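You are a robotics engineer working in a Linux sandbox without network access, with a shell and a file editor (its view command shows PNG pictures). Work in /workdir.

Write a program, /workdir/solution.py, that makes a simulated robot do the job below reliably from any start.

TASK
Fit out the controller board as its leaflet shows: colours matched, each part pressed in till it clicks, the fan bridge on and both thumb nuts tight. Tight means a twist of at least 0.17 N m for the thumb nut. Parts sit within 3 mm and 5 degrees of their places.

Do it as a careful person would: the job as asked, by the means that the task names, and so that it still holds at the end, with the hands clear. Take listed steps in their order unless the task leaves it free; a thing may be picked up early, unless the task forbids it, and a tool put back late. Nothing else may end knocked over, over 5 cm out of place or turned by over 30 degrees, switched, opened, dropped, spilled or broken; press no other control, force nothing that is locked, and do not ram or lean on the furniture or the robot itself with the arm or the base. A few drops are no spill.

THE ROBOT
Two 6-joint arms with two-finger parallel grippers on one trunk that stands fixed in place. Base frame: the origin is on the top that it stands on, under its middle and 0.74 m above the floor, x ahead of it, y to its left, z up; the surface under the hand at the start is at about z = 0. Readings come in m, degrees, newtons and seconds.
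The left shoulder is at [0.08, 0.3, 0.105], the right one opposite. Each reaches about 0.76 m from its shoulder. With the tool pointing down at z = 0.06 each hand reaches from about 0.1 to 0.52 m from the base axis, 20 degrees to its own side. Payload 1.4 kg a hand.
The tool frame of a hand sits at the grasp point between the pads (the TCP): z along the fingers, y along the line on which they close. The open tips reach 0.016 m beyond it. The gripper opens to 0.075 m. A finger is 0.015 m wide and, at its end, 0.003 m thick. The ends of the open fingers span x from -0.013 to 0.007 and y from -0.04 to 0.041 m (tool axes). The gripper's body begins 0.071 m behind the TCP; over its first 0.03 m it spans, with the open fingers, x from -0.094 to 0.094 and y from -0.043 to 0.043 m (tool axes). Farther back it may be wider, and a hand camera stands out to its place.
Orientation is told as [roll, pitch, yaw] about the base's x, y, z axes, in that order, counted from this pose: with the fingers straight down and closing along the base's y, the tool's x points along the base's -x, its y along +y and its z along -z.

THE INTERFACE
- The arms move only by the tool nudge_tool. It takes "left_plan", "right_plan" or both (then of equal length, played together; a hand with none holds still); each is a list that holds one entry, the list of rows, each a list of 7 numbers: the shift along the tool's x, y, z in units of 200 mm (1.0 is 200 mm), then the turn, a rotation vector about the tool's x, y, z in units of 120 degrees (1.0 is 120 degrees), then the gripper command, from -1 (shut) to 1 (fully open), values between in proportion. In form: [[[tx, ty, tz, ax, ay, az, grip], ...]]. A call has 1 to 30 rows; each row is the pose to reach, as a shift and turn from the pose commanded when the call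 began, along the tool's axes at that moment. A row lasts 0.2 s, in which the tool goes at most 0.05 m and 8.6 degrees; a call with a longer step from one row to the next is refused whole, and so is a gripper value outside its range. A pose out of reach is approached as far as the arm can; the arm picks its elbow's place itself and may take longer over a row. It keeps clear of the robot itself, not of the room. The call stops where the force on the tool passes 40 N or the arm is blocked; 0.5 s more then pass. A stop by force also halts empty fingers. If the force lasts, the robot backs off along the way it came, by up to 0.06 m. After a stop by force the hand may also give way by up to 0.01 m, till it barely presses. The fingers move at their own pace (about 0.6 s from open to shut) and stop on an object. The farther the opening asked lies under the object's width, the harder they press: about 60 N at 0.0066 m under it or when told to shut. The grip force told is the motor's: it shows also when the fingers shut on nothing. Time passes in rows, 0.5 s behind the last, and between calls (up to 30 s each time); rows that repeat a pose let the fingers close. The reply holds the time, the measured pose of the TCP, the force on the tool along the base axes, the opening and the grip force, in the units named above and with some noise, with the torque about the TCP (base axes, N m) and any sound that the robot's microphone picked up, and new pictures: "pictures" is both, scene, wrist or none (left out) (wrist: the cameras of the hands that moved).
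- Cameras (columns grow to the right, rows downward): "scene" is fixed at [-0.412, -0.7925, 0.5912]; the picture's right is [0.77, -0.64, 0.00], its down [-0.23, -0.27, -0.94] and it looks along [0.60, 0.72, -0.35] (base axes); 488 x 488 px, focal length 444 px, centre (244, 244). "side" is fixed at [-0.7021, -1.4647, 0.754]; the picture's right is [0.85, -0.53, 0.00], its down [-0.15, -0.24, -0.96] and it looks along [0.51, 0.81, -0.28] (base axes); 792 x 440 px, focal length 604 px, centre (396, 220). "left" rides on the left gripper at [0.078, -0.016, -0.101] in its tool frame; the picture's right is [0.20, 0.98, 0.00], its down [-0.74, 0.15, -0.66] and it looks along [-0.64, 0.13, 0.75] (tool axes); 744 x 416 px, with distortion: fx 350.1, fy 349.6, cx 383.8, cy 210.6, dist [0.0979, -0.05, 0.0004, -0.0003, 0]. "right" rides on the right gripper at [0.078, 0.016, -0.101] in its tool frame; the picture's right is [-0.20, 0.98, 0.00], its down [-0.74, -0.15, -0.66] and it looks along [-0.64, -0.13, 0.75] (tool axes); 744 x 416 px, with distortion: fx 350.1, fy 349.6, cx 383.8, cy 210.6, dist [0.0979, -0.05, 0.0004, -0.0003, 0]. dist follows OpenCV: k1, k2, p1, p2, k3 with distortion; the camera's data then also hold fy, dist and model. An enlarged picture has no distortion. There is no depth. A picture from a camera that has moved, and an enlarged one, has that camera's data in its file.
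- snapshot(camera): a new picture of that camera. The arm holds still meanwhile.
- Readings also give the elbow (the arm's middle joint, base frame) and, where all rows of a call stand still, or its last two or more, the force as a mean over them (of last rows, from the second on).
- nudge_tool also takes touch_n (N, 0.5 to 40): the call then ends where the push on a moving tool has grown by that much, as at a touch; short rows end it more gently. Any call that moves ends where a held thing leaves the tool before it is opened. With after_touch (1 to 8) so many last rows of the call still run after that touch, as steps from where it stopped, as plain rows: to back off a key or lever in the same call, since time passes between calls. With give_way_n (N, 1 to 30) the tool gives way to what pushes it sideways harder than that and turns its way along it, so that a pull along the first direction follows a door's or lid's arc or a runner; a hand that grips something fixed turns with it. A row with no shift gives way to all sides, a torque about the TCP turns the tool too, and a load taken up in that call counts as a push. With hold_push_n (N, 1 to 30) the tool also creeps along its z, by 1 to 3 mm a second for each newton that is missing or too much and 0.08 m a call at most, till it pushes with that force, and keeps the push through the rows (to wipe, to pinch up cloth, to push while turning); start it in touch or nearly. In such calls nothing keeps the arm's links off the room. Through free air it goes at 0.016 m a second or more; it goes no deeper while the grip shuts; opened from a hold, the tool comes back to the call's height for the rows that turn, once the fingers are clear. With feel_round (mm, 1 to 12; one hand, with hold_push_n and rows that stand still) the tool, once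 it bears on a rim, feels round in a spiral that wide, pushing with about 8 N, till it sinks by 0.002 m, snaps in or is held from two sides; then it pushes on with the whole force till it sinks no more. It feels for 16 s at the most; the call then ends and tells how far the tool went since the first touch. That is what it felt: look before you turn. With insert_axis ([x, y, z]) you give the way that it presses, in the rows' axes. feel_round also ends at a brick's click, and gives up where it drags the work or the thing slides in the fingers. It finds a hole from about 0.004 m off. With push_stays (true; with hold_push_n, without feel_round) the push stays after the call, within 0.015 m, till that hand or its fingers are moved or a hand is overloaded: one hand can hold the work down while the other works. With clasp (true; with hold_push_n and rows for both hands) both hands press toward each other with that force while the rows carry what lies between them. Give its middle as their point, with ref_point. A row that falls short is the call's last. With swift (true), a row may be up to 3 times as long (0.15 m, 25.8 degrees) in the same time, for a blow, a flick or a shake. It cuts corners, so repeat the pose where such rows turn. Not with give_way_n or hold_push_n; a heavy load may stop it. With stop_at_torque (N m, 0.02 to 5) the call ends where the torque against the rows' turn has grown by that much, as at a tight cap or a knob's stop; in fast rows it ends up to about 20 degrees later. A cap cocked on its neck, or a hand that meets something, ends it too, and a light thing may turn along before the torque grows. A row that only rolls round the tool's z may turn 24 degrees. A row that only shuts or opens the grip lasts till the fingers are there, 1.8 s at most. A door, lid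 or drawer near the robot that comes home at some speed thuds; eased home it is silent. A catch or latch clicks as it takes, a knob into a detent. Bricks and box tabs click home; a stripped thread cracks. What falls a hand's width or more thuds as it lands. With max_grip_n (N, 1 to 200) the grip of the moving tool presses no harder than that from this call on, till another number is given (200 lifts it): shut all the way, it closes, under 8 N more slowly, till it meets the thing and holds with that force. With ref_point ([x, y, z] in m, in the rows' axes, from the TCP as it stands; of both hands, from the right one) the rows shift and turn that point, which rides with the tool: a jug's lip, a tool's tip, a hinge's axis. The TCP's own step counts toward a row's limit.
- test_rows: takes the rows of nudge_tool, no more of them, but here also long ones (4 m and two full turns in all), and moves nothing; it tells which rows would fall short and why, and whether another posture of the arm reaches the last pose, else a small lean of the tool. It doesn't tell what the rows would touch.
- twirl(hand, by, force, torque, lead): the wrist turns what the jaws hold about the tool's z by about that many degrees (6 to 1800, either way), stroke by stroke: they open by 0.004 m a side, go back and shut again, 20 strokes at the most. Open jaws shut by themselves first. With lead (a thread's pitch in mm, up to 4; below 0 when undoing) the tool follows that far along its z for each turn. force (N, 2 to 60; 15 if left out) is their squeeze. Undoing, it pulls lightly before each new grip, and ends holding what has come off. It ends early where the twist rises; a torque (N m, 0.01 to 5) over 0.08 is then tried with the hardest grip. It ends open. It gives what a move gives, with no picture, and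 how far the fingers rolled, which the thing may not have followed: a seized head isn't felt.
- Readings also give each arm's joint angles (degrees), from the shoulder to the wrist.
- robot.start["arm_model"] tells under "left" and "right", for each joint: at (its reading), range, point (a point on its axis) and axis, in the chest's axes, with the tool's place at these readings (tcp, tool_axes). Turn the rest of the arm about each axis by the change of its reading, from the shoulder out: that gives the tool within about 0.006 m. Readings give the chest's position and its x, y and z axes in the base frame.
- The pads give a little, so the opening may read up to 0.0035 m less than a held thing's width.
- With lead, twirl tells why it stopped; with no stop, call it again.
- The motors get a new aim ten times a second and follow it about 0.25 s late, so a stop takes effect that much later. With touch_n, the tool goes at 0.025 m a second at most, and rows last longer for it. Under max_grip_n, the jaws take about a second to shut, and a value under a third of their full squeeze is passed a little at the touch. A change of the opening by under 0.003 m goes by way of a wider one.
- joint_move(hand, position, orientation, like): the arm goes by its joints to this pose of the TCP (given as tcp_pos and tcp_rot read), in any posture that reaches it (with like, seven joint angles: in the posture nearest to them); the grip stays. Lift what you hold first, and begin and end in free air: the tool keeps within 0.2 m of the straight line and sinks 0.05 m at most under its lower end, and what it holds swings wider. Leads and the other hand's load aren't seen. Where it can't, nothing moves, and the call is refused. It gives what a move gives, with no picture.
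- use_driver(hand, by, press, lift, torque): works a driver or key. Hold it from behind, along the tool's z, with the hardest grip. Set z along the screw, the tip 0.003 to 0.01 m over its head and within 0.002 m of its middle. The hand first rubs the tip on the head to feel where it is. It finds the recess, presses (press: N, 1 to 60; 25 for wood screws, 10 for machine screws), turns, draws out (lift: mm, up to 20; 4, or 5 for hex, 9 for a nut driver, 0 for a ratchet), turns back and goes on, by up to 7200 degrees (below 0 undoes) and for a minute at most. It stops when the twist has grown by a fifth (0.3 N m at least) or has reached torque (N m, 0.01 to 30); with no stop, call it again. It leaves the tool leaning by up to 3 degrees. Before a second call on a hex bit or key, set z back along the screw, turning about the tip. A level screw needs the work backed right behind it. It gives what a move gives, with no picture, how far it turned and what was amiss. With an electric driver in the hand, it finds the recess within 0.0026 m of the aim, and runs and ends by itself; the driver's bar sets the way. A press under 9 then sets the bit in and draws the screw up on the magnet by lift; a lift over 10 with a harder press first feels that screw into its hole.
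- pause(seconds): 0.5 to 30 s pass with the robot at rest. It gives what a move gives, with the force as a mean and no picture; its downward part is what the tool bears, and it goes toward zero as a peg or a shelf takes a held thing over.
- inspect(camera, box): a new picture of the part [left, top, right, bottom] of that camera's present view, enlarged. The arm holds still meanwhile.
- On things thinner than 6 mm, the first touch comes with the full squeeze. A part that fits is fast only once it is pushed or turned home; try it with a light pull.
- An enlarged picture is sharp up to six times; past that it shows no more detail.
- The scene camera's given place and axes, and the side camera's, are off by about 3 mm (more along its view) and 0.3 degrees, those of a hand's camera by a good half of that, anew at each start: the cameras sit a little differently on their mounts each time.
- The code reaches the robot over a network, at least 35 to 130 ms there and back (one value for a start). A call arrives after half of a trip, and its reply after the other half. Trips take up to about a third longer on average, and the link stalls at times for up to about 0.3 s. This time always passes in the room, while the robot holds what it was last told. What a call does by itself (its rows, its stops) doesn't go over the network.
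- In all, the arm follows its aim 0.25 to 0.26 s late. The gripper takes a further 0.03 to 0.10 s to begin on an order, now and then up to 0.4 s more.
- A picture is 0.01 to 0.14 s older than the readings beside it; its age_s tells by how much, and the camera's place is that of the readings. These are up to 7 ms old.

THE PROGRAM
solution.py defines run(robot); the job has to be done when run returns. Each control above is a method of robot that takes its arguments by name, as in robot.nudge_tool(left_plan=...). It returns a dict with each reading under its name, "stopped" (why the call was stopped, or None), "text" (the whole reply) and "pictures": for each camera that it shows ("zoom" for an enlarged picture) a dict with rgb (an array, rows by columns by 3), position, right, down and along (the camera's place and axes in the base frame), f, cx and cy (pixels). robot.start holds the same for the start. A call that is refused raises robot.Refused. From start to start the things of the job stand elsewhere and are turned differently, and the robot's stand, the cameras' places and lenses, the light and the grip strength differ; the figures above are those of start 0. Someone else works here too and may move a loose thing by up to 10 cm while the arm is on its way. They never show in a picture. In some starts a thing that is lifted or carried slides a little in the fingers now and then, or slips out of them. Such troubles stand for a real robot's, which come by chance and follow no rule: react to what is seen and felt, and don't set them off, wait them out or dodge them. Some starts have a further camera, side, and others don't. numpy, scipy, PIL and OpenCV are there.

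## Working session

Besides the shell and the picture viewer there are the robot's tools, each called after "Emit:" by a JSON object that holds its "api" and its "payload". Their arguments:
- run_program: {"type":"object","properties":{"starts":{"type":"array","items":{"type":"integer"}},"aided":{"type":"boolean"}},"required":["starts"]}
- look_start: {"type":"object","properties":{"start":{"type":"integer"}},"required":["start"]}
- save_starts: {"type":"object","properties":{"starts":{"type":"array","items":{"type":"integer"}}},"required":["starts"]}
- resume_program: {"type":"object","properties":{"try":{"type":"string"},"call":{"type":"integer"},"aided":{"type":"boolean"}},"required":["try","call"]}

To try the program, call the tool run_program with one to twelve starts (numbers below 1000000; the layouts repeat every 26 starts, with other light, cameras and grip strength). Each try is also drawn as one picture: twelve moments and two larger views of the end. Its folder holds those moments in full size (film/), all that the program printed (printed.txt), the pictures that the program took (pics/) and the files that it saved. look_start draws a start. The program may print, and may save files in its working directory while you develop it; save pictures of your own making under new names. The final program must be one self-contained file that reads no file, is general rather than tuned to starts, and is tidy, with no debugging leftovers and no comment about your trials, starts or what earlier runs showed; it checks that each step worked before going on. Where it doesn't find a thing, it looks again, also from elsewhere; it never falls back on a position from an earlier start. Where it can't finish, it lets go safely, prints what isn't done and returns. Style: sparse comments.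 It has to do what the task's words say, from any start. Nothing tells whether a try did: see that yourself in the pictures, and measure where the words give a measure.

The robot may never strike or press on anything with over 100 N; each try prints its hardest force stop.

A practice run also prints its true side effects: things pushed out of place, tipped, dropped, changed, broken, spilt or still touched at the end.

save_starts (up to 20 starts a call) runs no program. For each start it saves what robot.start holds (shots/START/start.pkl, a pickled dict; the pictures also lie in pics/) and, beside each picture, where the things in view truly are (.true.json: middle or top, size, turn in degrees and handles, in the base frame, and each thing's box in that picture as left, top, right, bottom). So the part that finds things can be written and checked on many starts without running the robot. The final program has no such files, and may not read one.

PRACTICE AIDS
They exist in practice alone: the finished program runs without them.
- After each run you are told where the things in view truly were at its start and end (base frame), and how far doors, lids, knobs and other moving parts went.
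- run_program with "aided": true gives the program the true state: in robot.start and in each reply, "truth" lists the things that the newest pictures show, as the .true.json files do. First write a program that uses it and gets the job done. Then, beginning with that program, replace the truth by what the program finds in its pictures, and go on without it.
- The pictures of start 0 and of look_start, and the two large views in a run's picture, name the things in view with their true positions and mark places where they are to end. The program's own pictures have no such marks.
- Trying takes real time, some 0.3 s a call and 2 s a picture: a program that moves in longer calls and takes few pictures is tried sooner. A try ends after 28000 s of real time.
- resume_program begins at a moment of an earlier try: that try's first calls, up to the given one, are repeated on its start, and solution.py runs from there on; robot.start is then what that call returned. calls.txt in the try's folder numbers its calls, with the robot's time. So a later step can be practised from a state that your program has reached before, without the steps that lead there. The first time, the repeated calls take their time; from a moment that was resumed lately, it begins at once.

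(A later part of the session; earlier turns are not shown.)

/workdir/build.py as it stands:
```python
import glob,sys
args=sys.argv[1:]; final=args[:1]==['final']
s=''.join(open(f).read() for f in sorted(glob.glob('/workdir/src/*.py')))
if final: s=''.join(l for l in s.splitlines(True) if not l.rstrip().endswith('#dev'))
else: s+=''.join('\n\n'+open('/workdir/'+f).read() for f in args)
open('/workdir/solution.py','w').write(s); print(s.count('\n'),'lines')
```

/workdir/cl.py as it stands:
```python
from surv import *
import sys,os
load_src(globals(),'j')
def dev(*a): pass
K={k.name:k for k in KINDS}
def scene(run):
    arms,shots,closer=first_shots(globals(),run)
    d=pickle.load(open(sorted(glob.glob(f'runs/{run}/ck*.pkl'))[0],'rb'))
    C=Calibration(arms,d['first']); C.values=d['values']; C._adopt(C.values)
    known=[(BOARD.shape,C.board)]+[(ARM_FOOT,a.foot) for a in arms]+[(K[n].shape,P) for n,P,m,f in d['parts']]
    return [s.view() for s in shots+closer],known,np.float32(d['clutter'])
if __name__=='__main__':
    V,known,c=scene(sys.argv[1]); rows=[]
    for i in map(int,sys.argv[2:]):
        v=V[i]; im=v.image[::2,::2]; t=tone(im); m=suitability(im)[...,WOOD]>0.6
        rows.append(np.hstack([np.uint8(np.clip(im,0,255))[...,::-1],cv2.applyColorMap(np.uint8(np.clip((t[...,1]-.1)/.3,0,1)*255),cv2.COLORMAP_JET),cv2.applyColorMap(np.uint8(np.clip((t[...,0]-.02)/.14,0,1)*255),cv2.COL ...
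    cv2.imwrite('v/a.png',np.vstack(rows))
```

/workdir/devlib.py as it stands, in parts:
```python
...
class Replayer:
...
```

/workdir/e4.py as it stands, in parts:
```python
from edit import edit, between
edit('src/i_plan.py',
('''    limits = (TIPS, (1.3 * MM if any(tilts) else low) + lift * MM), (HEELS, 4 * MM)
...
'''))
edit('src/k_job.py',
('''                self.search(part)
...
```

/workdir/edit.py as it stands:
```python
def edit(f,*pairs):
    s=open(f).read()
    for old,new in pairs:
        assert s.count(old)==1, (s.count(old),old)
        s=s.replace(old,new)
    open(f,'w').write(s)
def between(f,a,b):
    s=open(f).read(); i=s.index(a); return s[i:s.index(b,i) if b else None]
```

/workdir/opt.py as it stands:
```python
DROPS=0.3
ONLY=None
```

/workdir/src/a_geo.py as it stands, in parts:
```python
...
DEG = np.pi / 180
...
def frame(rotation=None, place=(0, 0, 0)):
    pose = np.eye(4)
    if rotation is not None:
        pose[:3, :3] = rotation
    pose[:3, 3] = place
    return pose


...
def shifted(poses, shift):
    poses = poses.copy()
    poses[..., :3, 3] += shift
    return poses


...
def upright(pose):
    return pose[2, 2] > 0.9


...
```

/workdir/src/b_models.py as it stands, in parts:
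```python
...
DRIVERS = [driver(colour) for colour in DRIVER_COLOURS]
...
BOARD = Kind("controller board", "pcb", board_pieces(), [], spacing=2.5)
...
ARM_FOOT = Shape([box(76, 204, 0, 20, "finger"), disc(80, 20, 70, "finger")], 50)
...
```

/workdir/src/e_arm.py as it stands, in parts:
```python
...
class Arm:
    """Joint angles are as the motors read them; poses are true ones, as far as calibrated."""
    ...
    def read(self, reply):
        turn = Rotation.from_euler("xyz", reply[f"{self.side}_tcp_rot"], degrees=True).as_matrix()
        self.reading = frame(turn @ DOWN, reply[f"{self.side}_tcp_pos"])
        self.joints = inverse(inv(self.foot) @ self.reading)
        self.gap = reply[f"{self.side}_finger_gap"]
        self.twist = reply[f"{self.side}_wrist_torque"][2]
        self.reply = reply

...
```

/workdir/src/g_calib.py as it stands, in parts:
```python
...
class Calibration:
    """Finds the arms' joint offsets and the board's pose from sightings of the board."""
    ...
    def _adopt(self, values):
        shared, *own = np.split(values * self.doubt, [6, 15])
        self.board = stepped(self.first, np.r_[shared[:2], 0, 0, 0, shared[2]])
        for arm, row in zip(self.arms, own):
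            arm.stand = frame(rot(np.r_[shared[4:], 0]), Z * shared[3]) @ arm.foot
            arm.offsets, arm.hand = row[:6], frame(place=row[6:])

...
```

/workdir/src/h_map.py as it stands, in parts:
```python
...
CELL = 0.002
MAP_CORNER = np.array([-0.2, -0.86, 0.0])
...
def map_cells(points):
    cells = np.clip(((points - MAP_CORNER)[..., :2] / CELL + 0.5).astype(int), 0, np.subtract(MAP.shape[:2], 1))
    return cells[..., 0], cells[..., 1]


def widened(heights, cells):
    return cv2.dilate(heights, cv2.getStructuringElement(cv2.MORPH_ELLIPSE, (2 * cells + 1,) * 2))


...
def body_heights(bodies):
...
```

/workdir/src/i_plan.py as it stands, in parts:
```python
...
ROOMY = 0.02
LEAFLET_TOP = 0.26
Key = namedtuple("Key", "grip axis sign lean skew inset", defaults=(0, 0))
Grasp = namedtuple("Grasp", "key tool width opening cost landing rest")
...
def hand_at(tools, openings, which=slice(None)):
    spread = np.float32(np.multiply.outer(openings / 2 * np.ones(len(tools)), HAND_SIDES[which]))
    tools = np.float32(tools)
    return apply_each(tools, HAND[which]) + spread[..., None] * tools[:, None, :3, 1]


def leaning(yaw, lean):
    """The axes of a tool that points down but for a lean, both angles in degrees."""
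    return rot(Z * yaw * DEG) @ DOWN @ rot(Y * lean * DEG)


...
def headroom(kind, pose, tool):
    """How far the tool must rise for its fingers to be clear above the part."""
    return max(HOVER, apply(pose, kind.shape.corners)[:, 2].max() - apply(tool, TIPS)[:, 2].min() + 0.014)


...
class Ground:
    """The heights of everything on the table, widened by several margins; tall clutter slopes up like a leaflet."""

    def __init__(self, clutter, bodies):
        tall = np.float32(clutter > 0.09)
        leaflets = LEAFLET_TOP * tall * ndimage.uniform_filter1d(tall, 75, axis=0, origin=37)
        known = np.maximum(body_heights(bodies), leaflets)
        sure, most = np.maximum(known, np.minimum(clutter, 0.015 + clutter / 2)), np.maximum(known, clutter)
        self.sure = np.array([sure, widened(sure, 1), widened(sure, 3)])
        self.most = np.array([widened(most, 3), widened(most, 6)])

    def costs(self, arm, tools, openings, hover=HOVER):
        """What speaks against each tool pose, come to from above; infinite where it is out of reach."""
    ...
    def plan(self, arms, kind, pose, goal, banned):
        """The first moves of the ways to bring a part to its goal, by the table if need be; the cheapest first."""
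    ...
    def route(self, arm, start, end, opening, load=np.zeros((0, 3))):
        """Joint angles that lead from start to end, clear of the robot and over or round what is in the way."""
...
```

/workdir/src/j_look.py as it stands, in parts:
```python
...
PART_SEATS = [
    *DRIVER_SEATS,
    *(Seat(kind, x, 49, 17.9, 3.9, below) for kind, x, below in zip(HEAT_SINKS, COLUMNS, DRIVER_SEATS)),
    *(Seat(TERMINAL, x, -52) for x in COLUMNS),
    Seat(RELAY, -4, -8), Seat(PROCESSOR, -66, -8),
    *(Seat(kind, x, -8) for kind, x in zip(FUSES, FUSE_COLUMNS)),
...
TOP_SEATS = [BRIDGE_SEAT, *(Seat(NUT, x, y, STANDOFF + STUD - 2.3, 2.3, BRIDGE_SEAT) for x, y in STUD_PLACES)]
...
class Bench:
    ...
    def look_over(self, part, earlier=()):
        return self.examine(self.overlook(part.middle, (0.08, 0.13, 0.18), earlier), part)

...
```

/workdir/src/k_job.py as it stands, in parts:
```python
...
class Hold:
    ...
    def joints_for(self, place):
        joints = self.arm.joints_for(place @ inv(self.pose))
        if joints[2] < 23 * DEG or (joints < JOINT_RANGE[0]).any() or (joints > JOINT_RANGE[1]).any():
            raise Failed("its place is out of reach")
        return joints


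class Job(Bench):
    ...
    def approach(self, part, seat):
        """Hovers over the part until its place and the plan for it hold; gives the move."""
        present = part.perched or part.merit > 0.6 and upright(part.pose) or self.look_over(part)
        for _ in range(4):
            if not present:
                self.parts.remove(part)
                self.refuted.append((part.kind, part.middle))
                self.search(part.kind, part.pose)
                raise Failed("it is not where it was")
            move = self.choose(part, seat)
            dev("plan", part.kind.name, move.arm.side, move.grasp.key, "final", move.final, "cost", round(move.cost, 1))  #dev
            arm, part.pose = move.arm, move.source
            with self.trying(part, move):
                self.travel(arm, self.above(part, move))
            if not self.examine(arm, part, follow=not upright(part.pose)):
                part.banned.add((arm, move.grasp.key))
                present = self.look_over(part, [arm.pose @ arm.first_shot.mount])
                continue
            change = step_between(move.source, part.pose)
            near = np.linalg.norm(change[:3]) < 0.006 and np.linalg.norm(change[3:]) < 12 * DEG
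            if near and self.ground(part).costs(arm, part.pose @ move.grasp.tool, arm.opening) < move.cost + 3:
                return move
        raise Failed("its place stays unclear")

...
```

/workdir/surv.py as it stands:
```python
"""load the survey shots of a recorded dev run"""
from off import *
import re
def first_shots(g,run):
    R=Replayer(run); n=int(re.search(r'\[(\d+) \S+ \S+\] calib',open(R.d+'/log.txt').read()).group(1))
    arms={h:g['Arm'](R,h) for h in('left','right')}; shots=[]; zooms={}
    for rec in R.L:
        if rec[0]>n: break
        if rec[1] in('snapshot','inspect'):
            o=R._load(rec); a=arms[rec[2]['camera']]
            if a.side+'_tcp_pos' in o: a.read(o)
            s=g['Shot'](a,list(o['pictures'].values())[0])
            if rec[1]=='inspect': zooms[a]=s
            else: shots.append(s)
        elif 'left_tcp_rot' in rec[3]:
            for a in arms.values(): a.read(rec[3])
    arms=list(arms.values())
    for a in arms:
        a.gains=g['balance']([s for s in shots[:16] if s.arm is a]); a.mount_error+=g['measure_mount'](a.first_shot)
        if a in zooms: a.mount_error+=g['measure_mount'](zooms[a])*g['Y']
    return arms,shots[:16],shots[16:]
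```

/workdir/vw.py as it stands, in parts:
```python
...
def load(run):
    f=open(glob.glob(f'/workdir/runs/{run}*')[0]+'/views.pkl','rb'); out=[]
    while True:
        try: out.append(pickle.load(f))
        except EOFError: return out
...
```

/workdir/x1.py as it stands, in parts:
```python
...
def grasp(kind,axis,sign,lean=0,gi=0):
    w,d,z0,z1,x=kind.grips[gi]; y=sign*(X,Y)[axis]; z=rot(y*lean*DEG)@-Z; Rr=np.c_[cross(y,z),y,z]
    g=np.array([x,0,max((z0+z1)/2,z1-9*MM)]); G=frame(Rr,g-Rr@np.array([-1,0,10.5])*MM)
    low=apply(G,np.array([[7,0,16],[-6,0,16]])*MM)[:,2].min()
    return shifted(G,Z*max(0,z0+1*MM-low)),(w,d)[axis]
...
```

View /workdir/v/a.png

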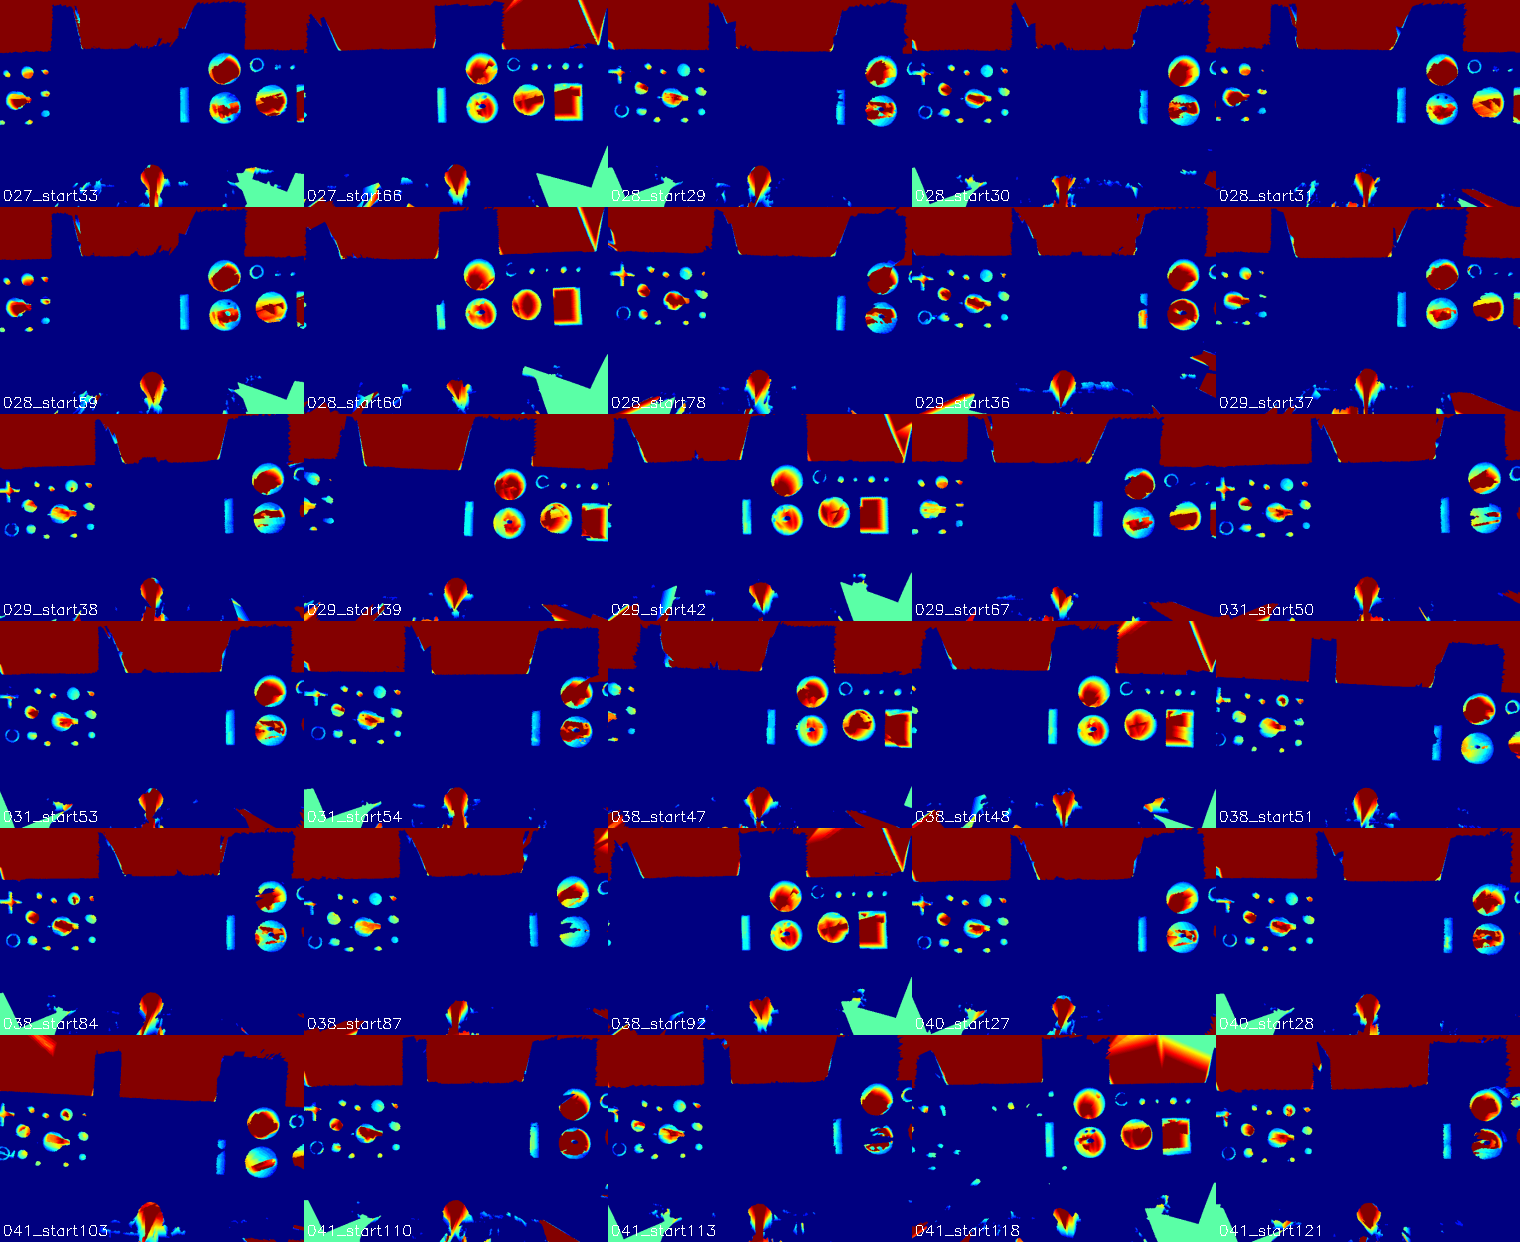

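```bash
cd /workdir; cat > cl5.py <<'E'
from cl import *
import time
for run in sys.argv[1:]:
    R=Replayer(run); arms=[Arm(R,h) for h in('left','right')]
    d=pickle.load(open(sorted(glob.glob(f'runs/{run}/ck*.pkl'))[0],'rb'))
    C=Calibration(arms,d['first']); C.values=d['values']; C._adopt(C.values); B=C.board
    old,new=map(np.float32,pickle.load(open(f'v/cl_{run}.pkl','rb'))); U=[[K[n],P] for n,P,m,f in d['parts']]; done=[]
    for S in PART_SEATS+TOP_SEATS:
        k=S.kind; c=[u for u in U if u[0] is k and not any(u is d for d in done)]
        if not c: continue
        u=min(c,key=lambda u:u[1][:3,3]@B[:3,0])
        tall=ndimage.distance_transform_edt(new<.09)[map_cells(u[1][:3,3])]*CELL
        if tall<.05 and u[1][0,3]>.4:
            G=Ground(new,[(BOARD.shape,B)]+[(ARM_FOOT,a.foot) for a in arms]+[(v[0].shape,v[1]) for v in U if v is not u])
            M=G.plan(arms,k,u[1],B@S.pose,set())
            if not M: print(run,k.name,'NONE')
            else:
                m=M[0]; T=m.source@m.grasp.tool; a=m.arm; end=a.joints_for(shifted(T,Z*headroom(k,m.source,T)),10*DEG)
                st=a.joints_for(frame(leaning(0,0),B[:3,3]+Z*.06)); t=time.time()
                G.route(a,st,end,m.grasp.opening); p,cr,dep=G.last
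                print(run[4:],k.name,u[1][:2,3].round(3).tolist(),round(tall*1e3),'cost',round(m.cost,1),'pick',round(float(G.costs(a,T[None],m.grasp.opening)[0]),1),m.final,a.side[0],tuple(m.grasp.key),'route',len(p),int(np.abs(end-st).max()/(5*DEG))+2,round(cr,3),round(float(dep),3),round(time.time()-t,1),flush=True)
        done.append(u); u[1]=B@S.pose
E
export OMP_NUM_THREADS=1 OPENBLAS_NUM_THREADS=1
python cl5.py 041_start125 038_start47 041_start103 041_start110 041_start113 041_start121 038_start48 038_start51 038_start84 038_start87 038_start92 040_start27 040_start28 > v/l1.txt 2>&1 &
python cl5.py 027_start33 027_start66 028_start29 028_start30 028_start31 028_start60 028_start78 029_start36 029_start37 029_start38 029_start39 029_start42 029_start67 031_start50  > v/l2.txt 2>&1; wait; cat v/l1.txt v/l2.txt
```

```text
start125 blue heat sink [0.627, 0.433] 26 cost 4.7 pick 2.1 True l (0, 0, 1, -40, 0, 0) route 15 15 0 0.0 0.0
start125 purple heat sink [0.516, 0.25] 43 cost 1.4 pick 1.3 True l (0, 1, 1, 0, 0, 0) route 15 15 0 0.0 0.0
start125 red fuse [0.539, -0.052] 46 cost 3.4 pick 1.5 True r (0, 0, 1, -30, 0, 0) route 14 14 0 0.0 0.0
start47 blue heat sink [0.624, 0.434] 18 cost 4.3 pick 1.7 True l (0, 0, 1, -40, 0, 0) route 13 13 0 0.0 0.0
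start47 purple heat sink [0.513, 0.252] 42 cost 1.4 pick 1.3 True l (0, 1, 1, 0, 0, 0) route 15 15 0 0.0 0.0
start47 terminal block [0.497, 0.109] 47 cost 0.6 pick 0.2 True l (0, 0, -1, 20, 0, 0) route 22 22 0 0.0 0.0
start47 relay [0.501, 0.191] 49 cost 0.3 pick 0.1 True l (0, 1, -1, 20, 0, 0) route 17 17 0 0.0 0.0
start47 red fuse [0.543, -0.05] 47 cost 3.3 pick 1.5 True r (0, 0, 1, -30, 0, 0) route 15 15 0 0.0 0.0
start103 blue fuse [0.431, -0.202] 42 cost 1.4 pick 1.3 True r (0, 1, 1, 10, 0, 0) route 28 28 0 0.0 0.1
start110 blue fuse [0.47, -0.411] 49 cost 2.1 pick 1.2 True r (0, 0, 1, 20, 0, 0) route 26 26 0 0.0 0.0
start110 thumb nut [0.515, -0.245] 37 cost 4.8 pick 0.9 False r (0, 0, -1, 30, 0, 0) route 18 18 0 0.0 0.0
start113 red driver module [0.503, -0.088] 48 cost 2.5 pick 1.4 True r (0, 1, -1, -20, 0, 0) route 8 8 0 0.0 0.0
start113 terminal block [0.522, -0.288] 39 cost 1.4 pick 1.3 True r (0, 0, -1, 10, 0, 0) route 30 30 0 0.0 0.0
start113 thumb nut [0.505, -0.162] 48 cost 6.0 pick 0.1 False r (0, 0, -1, 20, 0, 0) route 27 27 0 0.0 0.0
start121 terminal block [0.494, -0.194] 38 cost 4.4 pick 0.5 False r (0, 1, 1, -40, 0, 0) route 18 18 0 0.0 0.0
start48 purple heat sink [0.59, 0.525] 34 cost 6.8 pick 1.6 False l (0, 1, 1, 15, -20, 3) route 19 19 0 0.0 0.0
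start48 terminal block [0.504, 0.379] 44 cost 0.6 pick 0.3 True l (0, 1, 1, 30, 0, 0) route 17 17 0 0.0 0.0
start51 blue fuse [0.431, -0.203] 44 cost 1.3 pick 1.3 True r (0, 1, 1, 0, 0, 0) route 30 30 0 0.0 0.0
start84 thumb nut [0.516, -0.246] 39 cost 3.7 pick 2.6 True r (0, 0, 1, 0, 0, 0) route 13 13 0 0.0 0.0
start87 terminal block [0.52, -0.291] 47 cost 1.4 pick 1.3 True r (0, 0, -1, 10, 0, 0) route 29 29 0 0.0 0.0
start87 thumb nut [0.504, -0.163] 49 cost 6.0 pick 0.1 False r (0, 0, -1, 20, 0, 0) route 26 26 0 0.0 0.0
start27 red fuse [0.6, -0.351] 46 cost 2.8 pick 1.5 True r (0, 0, 1, -30, 0, 0) route 9 9 0 0.0 0.0
start33 yellow driver module [0.509, 0.085] 42 cost 2.0 pick 1.7 True l (0, 0, -1, 0, 0, 0) route 17 17 0 0.0 0.0
start33 purple heat sink [0.497, 0.195] 48 cost 1.3 pick 1.0 True l (0, 0, 1, -10, 0, 0) route 12 12 0 0.0 0.0
start29 red driver module [0.495, 0.039] 47 cost 3.0 pick 1.9 True l (0, 0, -1, -20, 0, 0) route 25 25 0 0.0 0.0
start29 thumb nut [0.49, -0.057] 48 cost 2.8 pick 0.9 True r (0, 0, 1, 0, 0, 0) route 28 28 0 0.0 0.0
start30 blue driver module [0.498, -0.006] 46 cost 3.0 pick 1.8 True r (0, 0, -1, -20, 0, 0) route 13 13 0 0.0 0.0
start30 yellow driver module [0.496, 0.05] 47 cost 5.0 pick 0.8 False l (0, 0, 1, -20, 0, 0) route 10 10 0 0.0 0.0
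start30 terminal block [0.504, -0.184] 40 cost 1.6 pick 1.3 True r (0, 0, -1, -10, 0, 0) route 19 19 0 0.0 0.0
start31 red heat sink [0.503, 0.311] 46 cost 0.1 pick 0.0 True l (0, 1, 1, 0, 0, 0) route 14 14 0 0.0 0.0
start31 terminal block [0.556, -0.164] 47 cost 5.1 pick 1.5 False r (0, 0, 1, -30, 0, 0) route 11 11 0 0.0 0.0
start78 thumb nut [0.422, -0.434] 36 cost 3.6 pick 1.3 True r (0, 0, 1, 0, 0, 0) route 20 20 0 0.0 0.0
start37 terminal block [0.493, -0.073] 48 cost 2.7 pick 1.9 True r (0, 1, -1, 0, 0, 0) route 14 14 0 0.0 0.0
start38 purple heat sink [0.514, -0.065] 37 cost 2.3 pick 1.4 True r (0, 1, 1, -20, 0, 0) route 9 9 0 0.0 0.0
start38 processor module [0.511, 0.0] 48 cost 5.3 pick 2.2 True l (0, 1, 1, -30, 0, 0) route 23 23 0 0.0 0.0
start39 terminal block [0.473, -0.142] 38 cost 2.0 pick 1.7 True r (0, 0, 1, 0, 0, 0) route 11 11 0 0.0 0.0
start39 thumb nut [0.56, -0.076] 44 cost 4.6 pick 0.5 False r (0, 0, 1, 30, 0, 0) route 11 11 0 0.0 0.0
start42 thumb nut [0.424, -0.022] 38 cost 0.7 pick 0.2 True l (0, 0, -1, 0, 0, 0) route 24 24 0 0.0 0.0
start67 terminal block [0.501, 0.139] 49 cost 1.3 pick 1.3 True l (0, 1, 1, 10, 0, 0) route 14 14 0 0.0 0.0
start67 blue fuse [0.426, -0.221] 44 cost 0.1 pick 0.0 True r (0, 0, 1, 0, 0, 0) route 24 24 0 0.0 0.0
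start67 yellow fuse [0.502, -0.022] 49 cost 1.7 pick 0.4 True l (0, 0, 1, -30, 0, 0) route 15 15 0 0.0 0.0
start50 blue driver module [0.554, 0.177] 49 cost 2.9 pick 1.7 True l (0, 1, 1, -20, 0, 0) route 9 9 0 0.0 0.0
```

```bash
cd /workdir; ls runs/041_start125/film; python - <<'E'
import cv2,glob,numpy as np
F=sorted(glob.glob('runs/041_start125/film/*'))
I=[cv2.imread(f) for f in F]; print([i.shape for i in I][:14])
I=[cv2.resize(i,(500,int(500*i.shape[0]/i.shape[1]))) for i in I[:6]]
cv2.imwrite('v/a.png',np.vstack([np.hstack(I[:3]),np.hstack(I[3:6])]))
E
```

```text
00_0s.png
01_55s.png
02_125s.png
03_214s.png
04_346s.png
05_543s.png
06_858s.png
07_1115s.png
08_1380s.png
09_1616s.png
10_1988s.png
11_2337s.png
[(400, 640, 3), (400, 640, 3), (400, 640, 3), (400, 640, 3), (400, 640, 3), (400, 640, 3), (400, 640, 3), (400, 640, 3), (400, 640, 3), (400, 640, 3), (400, 640, 3), (400, 640, 3)]
```

View /workdir/v/a.png

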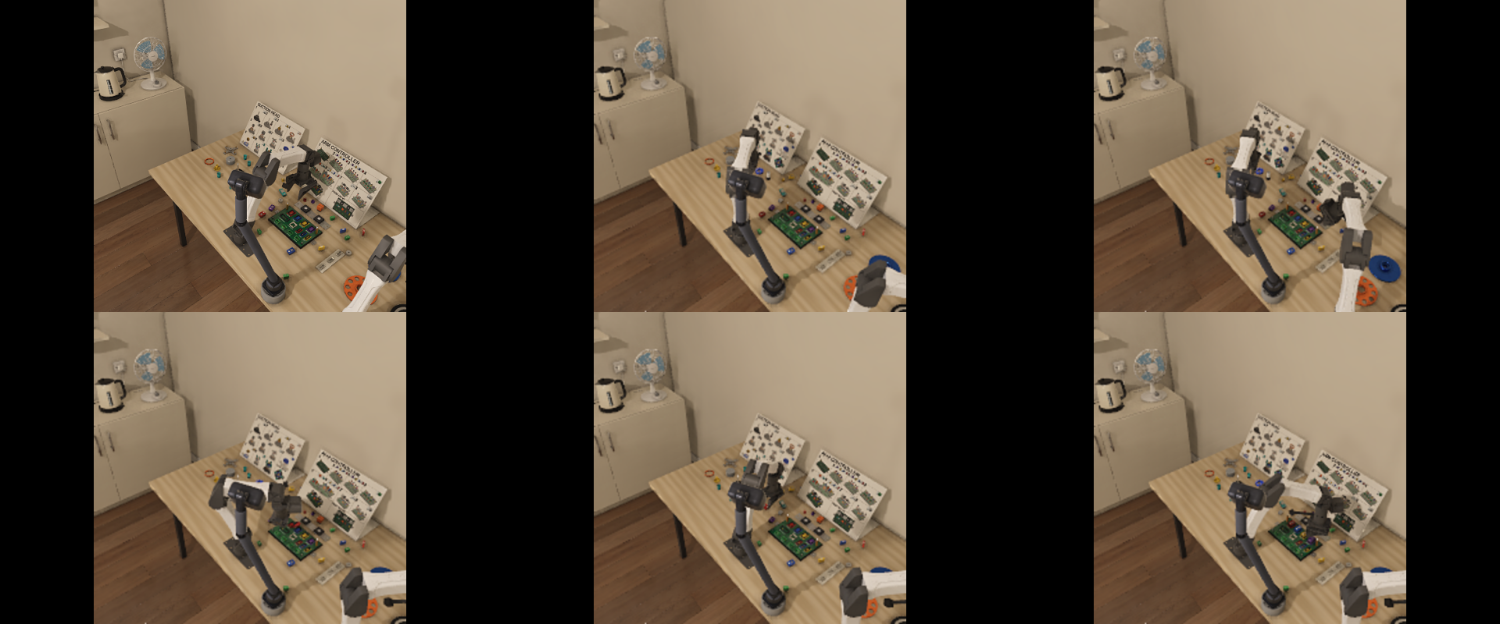

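```bash
cd /workdir; cat > cl6.py <<'E'
from cl import *
ims=[]
for run,name in (a.split(':') for a in sys.argv[1:]):
    R=Replayer(run); arms=[Arm(R,h) for h in('left','right')]
    d=pickle.load(open(sorted(glob.glob(f'runs/{run}/ck*.pkl'))[0],'rb'))
    C=Calibration(arms,d['first']); C.values=d['values']; C._adopt(C.values); B=C.board
    old,new=map(np.float32,pickle.load(open(f'v/cl_{run}.pkl','rb'))); U=[[K[n],P] for n,P,m,f in d['parts']]
    u=max((u for u in U if u[0].name.startswith(name)),key=lambda u:u[1][0,3]); k=u[0]; S=[s for s in PART_SEATS+TOP_SEATS if s.kind is k][0]
    G=Ground(new,[(BOARD.shape,B)]+[(ARM_FOOT,a.foot) for a in arms]+[(v[0].shape,v[1]) for v in U if v is not u and v[0] not in DRIVERS])
    M=G.plan(arms,k,u[1],B@S.pose,set()); print(run,[(round(m.cost,1),tuple(m.grasp.key),m.final) for m in M[:6]])
    m=M[0]; T=m.source@m.grasp.tool; r,c=map(int,map_cells(u[1][:3,3])); s=6
    im=cv2.applyColorMap(np.uint8(np.clip(G.sure[0]/.26,0,1)*255),cv2.COLORMAP_JET)[r-60:r+60,c-60:c+60]; im=cv2.resize(im,None,fx=s,fy=s,interpolation=cv2.INTER_NEAREST)
    for p in hand_at(T[None],m.grasp.opening)[0]:
        i,j=((p[:2]-MAP_CORNER[:2])/CELL-[r-60,c-60]+.5)*s; col=cv2.applyColorMap(np.uint8([[np.clip(p[2]/.26,0,1)*255]]),cv2.COLORMAP_JET)[0,0].tolist()
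        cv2.circle(im,(int(j),int(i)),3,(255,255,255),-1); cv2.circle(im,(int(j),int(i)),2,col,-1)
    ims.append(im[::-1,::-1])
cv2.imwrite('v/a.png',np.hstack(ims))
E
python cl6.py "041_start125:blue heat" "038_start47:blue heat"
```

```text
041_start125 [(np.float64(4.7), (0, 0, 1, -40, 0, 0), True), (np.float64(4.7), (0, 0, -1, -40, 0, 0), True), (np.float64(5.6), (0, 0, 1, -40, 0, 0), True), (np.float64(5.6), (0, 0, -1, -40, 0, 0), True), (np.float64(5.9), (0, 0, 1, -45, 0, -1), False), (np.float64(5.9), (0, 0, -1, -45, 0, -1), False)]
038_start47 [(np.float64(4.3), (0, 0, 1, -40, 0, 0), True), (np.float64(4.3), (0, 0, -1, -40, 0, 0), True), (np.float64(5.2), (0, 0, 1, -40, 0, 0), True), (np.float64(5.2), (0, 0, -1, -40, 0, 0), True), (np.float64(5.6), (0, 0, 1, -40, 0, 0), False), (np.float64(5.6), (0, 0, -1, -40, 0, 0), False)]
```

View /workdir/v/a.png

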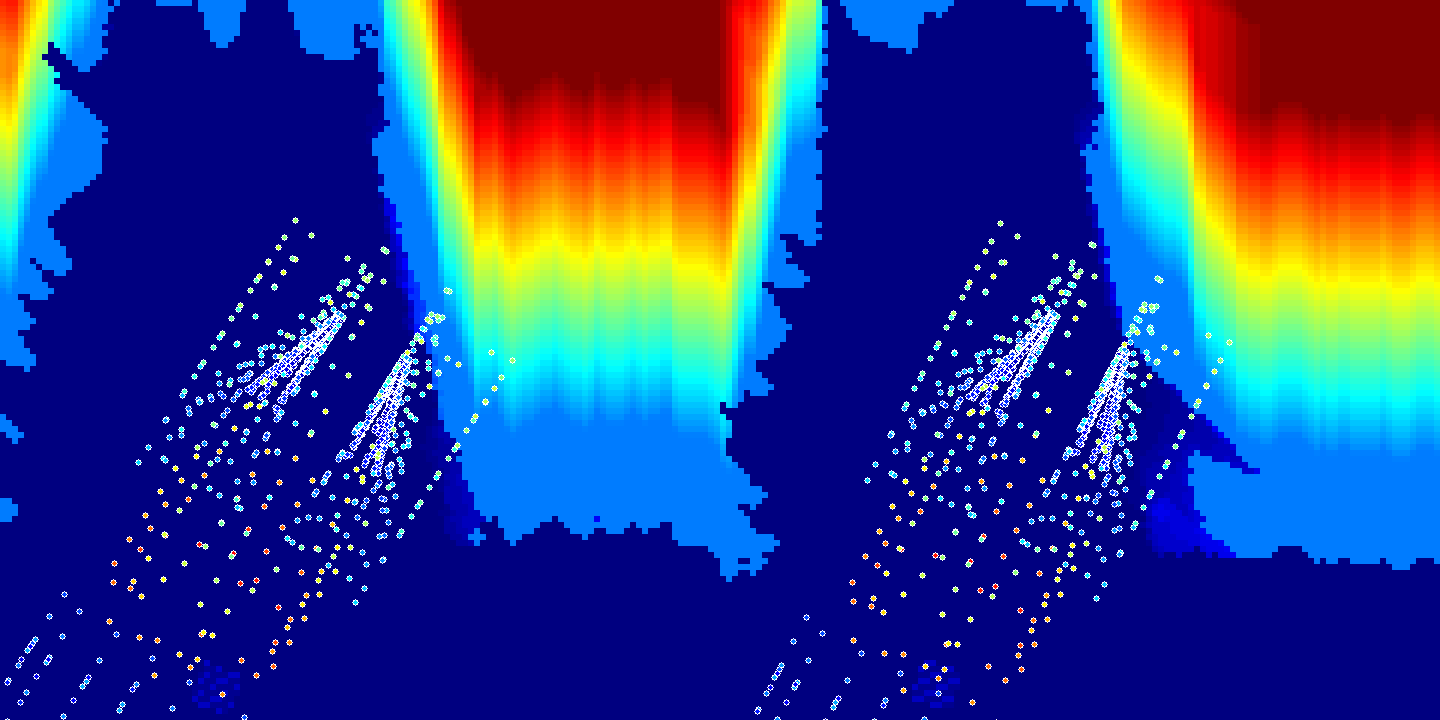

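```bash
cd /workdir; python - <<'E'
from edit import *
edit('src/i_plan.py',('''        leaflets = LEAFLET_TOP * tall * ndimage.uniform_filter1d(tall, 75, axis=0, origin=37)
        known = np.maximum(body_heights(bodies), leaflets)
''','''        slope = ndimage.maximum_filter1d(ndimage.uniform_filter1d(tall, 75, axis=0, origin=37), 41, axis=1)
        known = np.maximum(body_heights(bodies), tall * (0.01 + LEAFLET_TOP * slope))
'''))
E
python cl6.py "041_start125:blue heat" "038_start47:blue heat"
```

```text
041_start125 [(np.float64(23.3), (0, 0, 1, -45, 0, -1), False), (np.float64(23.3), (0, 0, -1, -45, 0, -1), False), (np.float64(24.9), (0, 0, 1, -45, 10, -1), False), (np.float64(24.9), (0, 0, -1, -45, 10, -1), False), (np.float64(28.1), (0, 0, 1, -45, 0, 3), False), (np.float64(28.1), (0, 0, -1, -45, 0, 3), False)]
038_start47 [(np.float64(8.6), (0, 0, 1, -45, -10, -1), False), (np.float64(8.6), (0, 0, -1, -45, -10, -1), False), (np.float64(10.2), (0, 0, 1, -45, -10, 3), False), (np.float64(10.2), (0, 0, -1, -45, -10, 3), False), (np.float64(28.5), (0, 0, 1, -45, 0, -1), False), (np.float64(28.5), (0, 0, -1, -45, 0, -1), False)]
```

View /workdir/v/a.png

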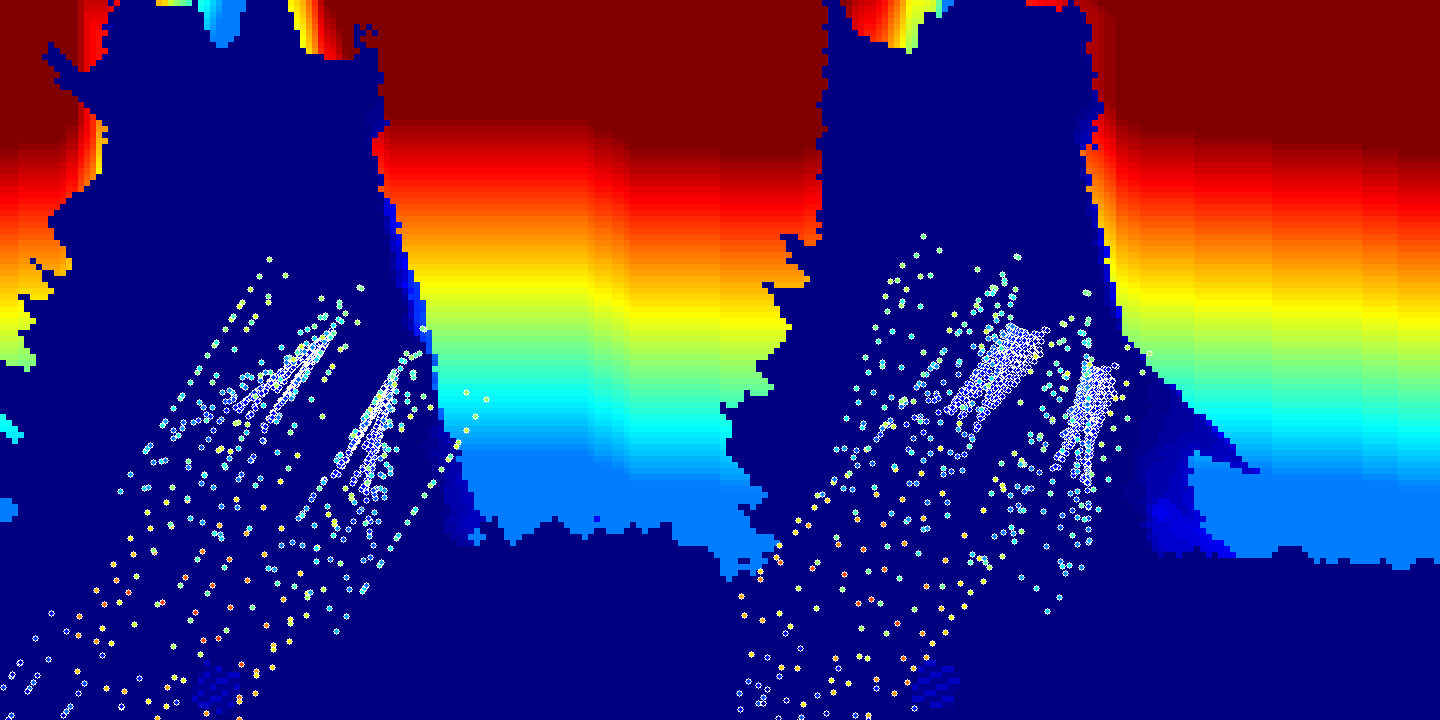

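```bash
cd /workdir; python - <<'E'
from edit import *
edit('src/k_job.py',('''        present = part.perched or part.merit > 0.6 and upright(part.pose) or self.look_over(part)
''','''        cramped = widened(self.clutter, 18)[map_cells(part.middle)] > TALL
        present = part.perched or part.merit > 0.6 and upright(part.pose) and not cramped or self.look_over(part)
'''))
edit('src/i_plan.py',('clutter > 0.09','clutter > TALL'),('LEAFLET_TOP = 0.26\n','TALL = 0.09\nLEAFLET_TOP = 0.26\n'))
E
cat v/l1.txt v/l2.txt > v/l0.txt
export OMP_NUM_THREADS=1 OPENBLAS_NUM_THREADS=1
python cl5.py 041_start125 038_start47 041_start103 041_start110 041_start113 041_start121 038_start48 038_start51 038_start84 038_start87 038_start92 040_start27 040_start28 > v/l1.txt 2>&1 &
python cl5.py 027_start33 027_start66 028_start29 028_start30 028_start31 028_start60 028_start78 029_start36 029_start37 029_start38 029_start39 029_start42 029_start67 031_start50  > v/l2.txt 2>&1; wait; cat v/l1.txt v/l2.txt | diff <(cut -d' ' -f1-20 v/l0.txt | sed 's/ [0-9.]*$//') <(cut -d' ' -f1-20 - | sed 's/ [0-9.]*$//') | grep '^>' ; printf 'DROPS=0\nONLY=None\n' > opt.py; python build.py dev.py opt.py
```

```text
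> start125 blue heat sink [0.627, 0.433] 26 cost 23.3 pick 18.3 False l (0, 0, 1, -45, 0, -1) route
> start47 blue heat sink [0.624, 0.434] 18 cost 8.6 pick 3.1 False l (0, 0, 1, -45, -10, -1) route
> start47 red fuse [0.543, -0.05] 47 cost 5.2 pick 0.1 False r (0, 1, 1, -5, 20, 3) route
> start110 blue fuse [0.47, -0.411] 49 cost 4.0 pick 1.7 True r (0, 0, 1, -40, 0, 0) route
> start48 purple heat sink [0.59, 0.525] 34 cost 7.4 pick 1.8 False l (0, 1, 1, 15, -20, -1) route
> start27 red fuse [0.6, -0.351] 46 cost 5.5 pick 0.6 False r (0, 1, 1, 35, 10, 3) route
> start29 thumb nut [0.49, -0.057] 48 cost 3.6 pick 1.7 True r (0, 0, -1, 0, 0, 0) route
> start78 thumb nut [0.422, -0.434] 36 cost 6.6 pick 4.3 True r (0, 0, 1, 0, 0, 0) route
> start39 thumb nut [0.56, -0.076] 44 cost 5.6 pick 0.6 False r (0, 1, 1, -45, 0, 3) route
> start67 blue fuse [0.426, -0.221] 44 cost 2.4 pick 1.0 True r (0, 1, 1, -30, 0, 0) route
2374 lines
```

```bash
cd /workdir; python - <<'E'
from edit import *
edit('src/i_plan.py',('''        slope = ndimage.maximum_filter1d(ndimage.uniform_filter1d(tall, 75, axis=0, origin=37), 41, axis=1)
''','''        slope = ndimage.uniform_filter1d(ndimage.minimum_filter1d(tall, 65, axis=1), 75, axis=0, origin=37)
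        slope = ndimage.maximum_filter1d(slope, 105, axis=1)
'''),('''    """The heights of everything on the table, widened by several margins; tall clutter slopes up like a leaflet."""''','''    """The heights of everything on the table, widened by several margins; broad, tall clutter is a leaning leaflet."""'''))
E
python cl5.py 041_start125 038_start47 041_start110 038_start48 028_start78 029_start67 029_start38 | cut -c1-120; python - <<'E'
import time,os
os.chdir('/workdir')
exec(open('cl.py').read().split("if __name__")[0])
c=np.float32(pickle.load(open('v/cl_041_start125.pkl','rb'))[1]); t=time.time(); G=Ground(c,[]); print(time.time()-t)
E
python build.py dev.py opt.py
```

```text
start125 blue heat sink [0.627, 0.433] 26 cost 5.9 pick 0.9 False l (0, 0, 1, -45, 0, -1) route 14 14 0 0.0 0.0
start125 purple heat sink [0.516, 0.25] 43 cost 1.4 pick 1.3 True l (0, 1, 1, 0, 0, 0) route 15 15 0 0.0 0.0
start125 red fuse [0.539, -0.052] 46 cost 3.4 pick 1.5 True r (0, 0, 1, -30, 0, 0) route 14 14 0 0.0 0.0
start47 blue heat sink [0.624, 0.434] 18 cost 7.6 pick 2.0 False l (0, 0, 1, -45, -10, -1) route 14 14 0 0.0 0.0
start47 purple heat sink [0.513, 0.252] 42 cost 1.4 pick 1.3 True l (0, 1, 1, 0, 0, 0) route 15 15 0 0.0 0.0
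start47 terminal block [0.497, 0.109] 47 cost 0.6 pick 0.2 True l (0, 0, -1, 20, 0, 0) route 22 22 0 0.0 0.0
start47 relay [0.501, 0.191] 49 cost 0.3 pick 0.1 True l (0, 1, -1, 20, 0, 0) route 17 17 0 0.0 0.0
start47 red fuse [0.543, -0.05] 47 cost 3.3 pick 1.5 True r (0, 0, 1, -30, 0, 0) route 15 15 0 0.0 0.0
start110 blue fuse [0.47, -0.411] 49 cost 0.1 pick 0.0 True r (0, 0, 1, 0, 0, 0) route 28 28 0 0.0 0.0
start110 thumb nut [0.515, -0.245] 37 cost 4.8 pick 0.9 False r (0, 0, -1, 30, 0, 0) route 18 18 0 0.0 0.0
start48 purple heat sink [0.59, 0.525] 34 cost 6.8 pick 1.6 False l (0, 1, 1, 15, -20, 3) route 19 19 0 0.0 0.0
start48 terminal block [0.504, 0.379] 44 cost 0.6 pick 0.3 True l (0, 1, 1, 30, 0, 0) route 17 17 0 0.0 0.0
start78 thumb nut [0.422, -0.434] 36 cost 2.4 pick 0.0 True r (0, 0, 1, 0, 0, 0) route 23 23 0 0.0 0.0
start67 terminal block [0.501, 0.139] 49 cost 1.3 pick 1.3 True l (0, 1, 1, 10, 0, 0) route 14 14 0 0.0 0.0
start67 blue fuse [0.426, -0.221] 44 cost 0.1 pick 0.0 True r (0, 0, 1, 0, 0, 0) route 24 24 0 0.0 0.0
start67 yellow fuse [0.502, -0.022] 49 cost 1.7 pick 0.4 True l (0, 0, 1, -30, 0, 0) route 15 15 0 0.0 0.0
start38 purple heat sink [0.514, -0.065] 37 cost 2.3 pick 1.4 True r (0, 1, 1, -20, 0, 0) route 9 9 0 0.0 0.0
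start38 processor module [0.511, 0.0] 48 cost 5.3 pick 2.2 True l (0, 1, 1, -30, 0, 0) route 23 23 0 0.0 0.0
0.018596649169921875
2375 lines
```

```bash
cd /workdir; sed -i 's/tall \* (0.01 + LEAFLET_TOP/tall * (0.02 + LEAFLET_TOP/' src/i_plan.py; python build.py dev.py opt.py; free -g; cat /sys/fs/cgroup/memory.max; df -h /workdir | tail -1; du -sh runs
```

```text
2375 lines
               total        used        free      shared  buff/cache   available
Mem:               3           0           3           0           0           3
Swap:              0           0           0
/dev/vda        252G  7.4G   74G  10% /
5.6G	runscat: /sys/fs/cgroup/memory.max: No such file or directory
```

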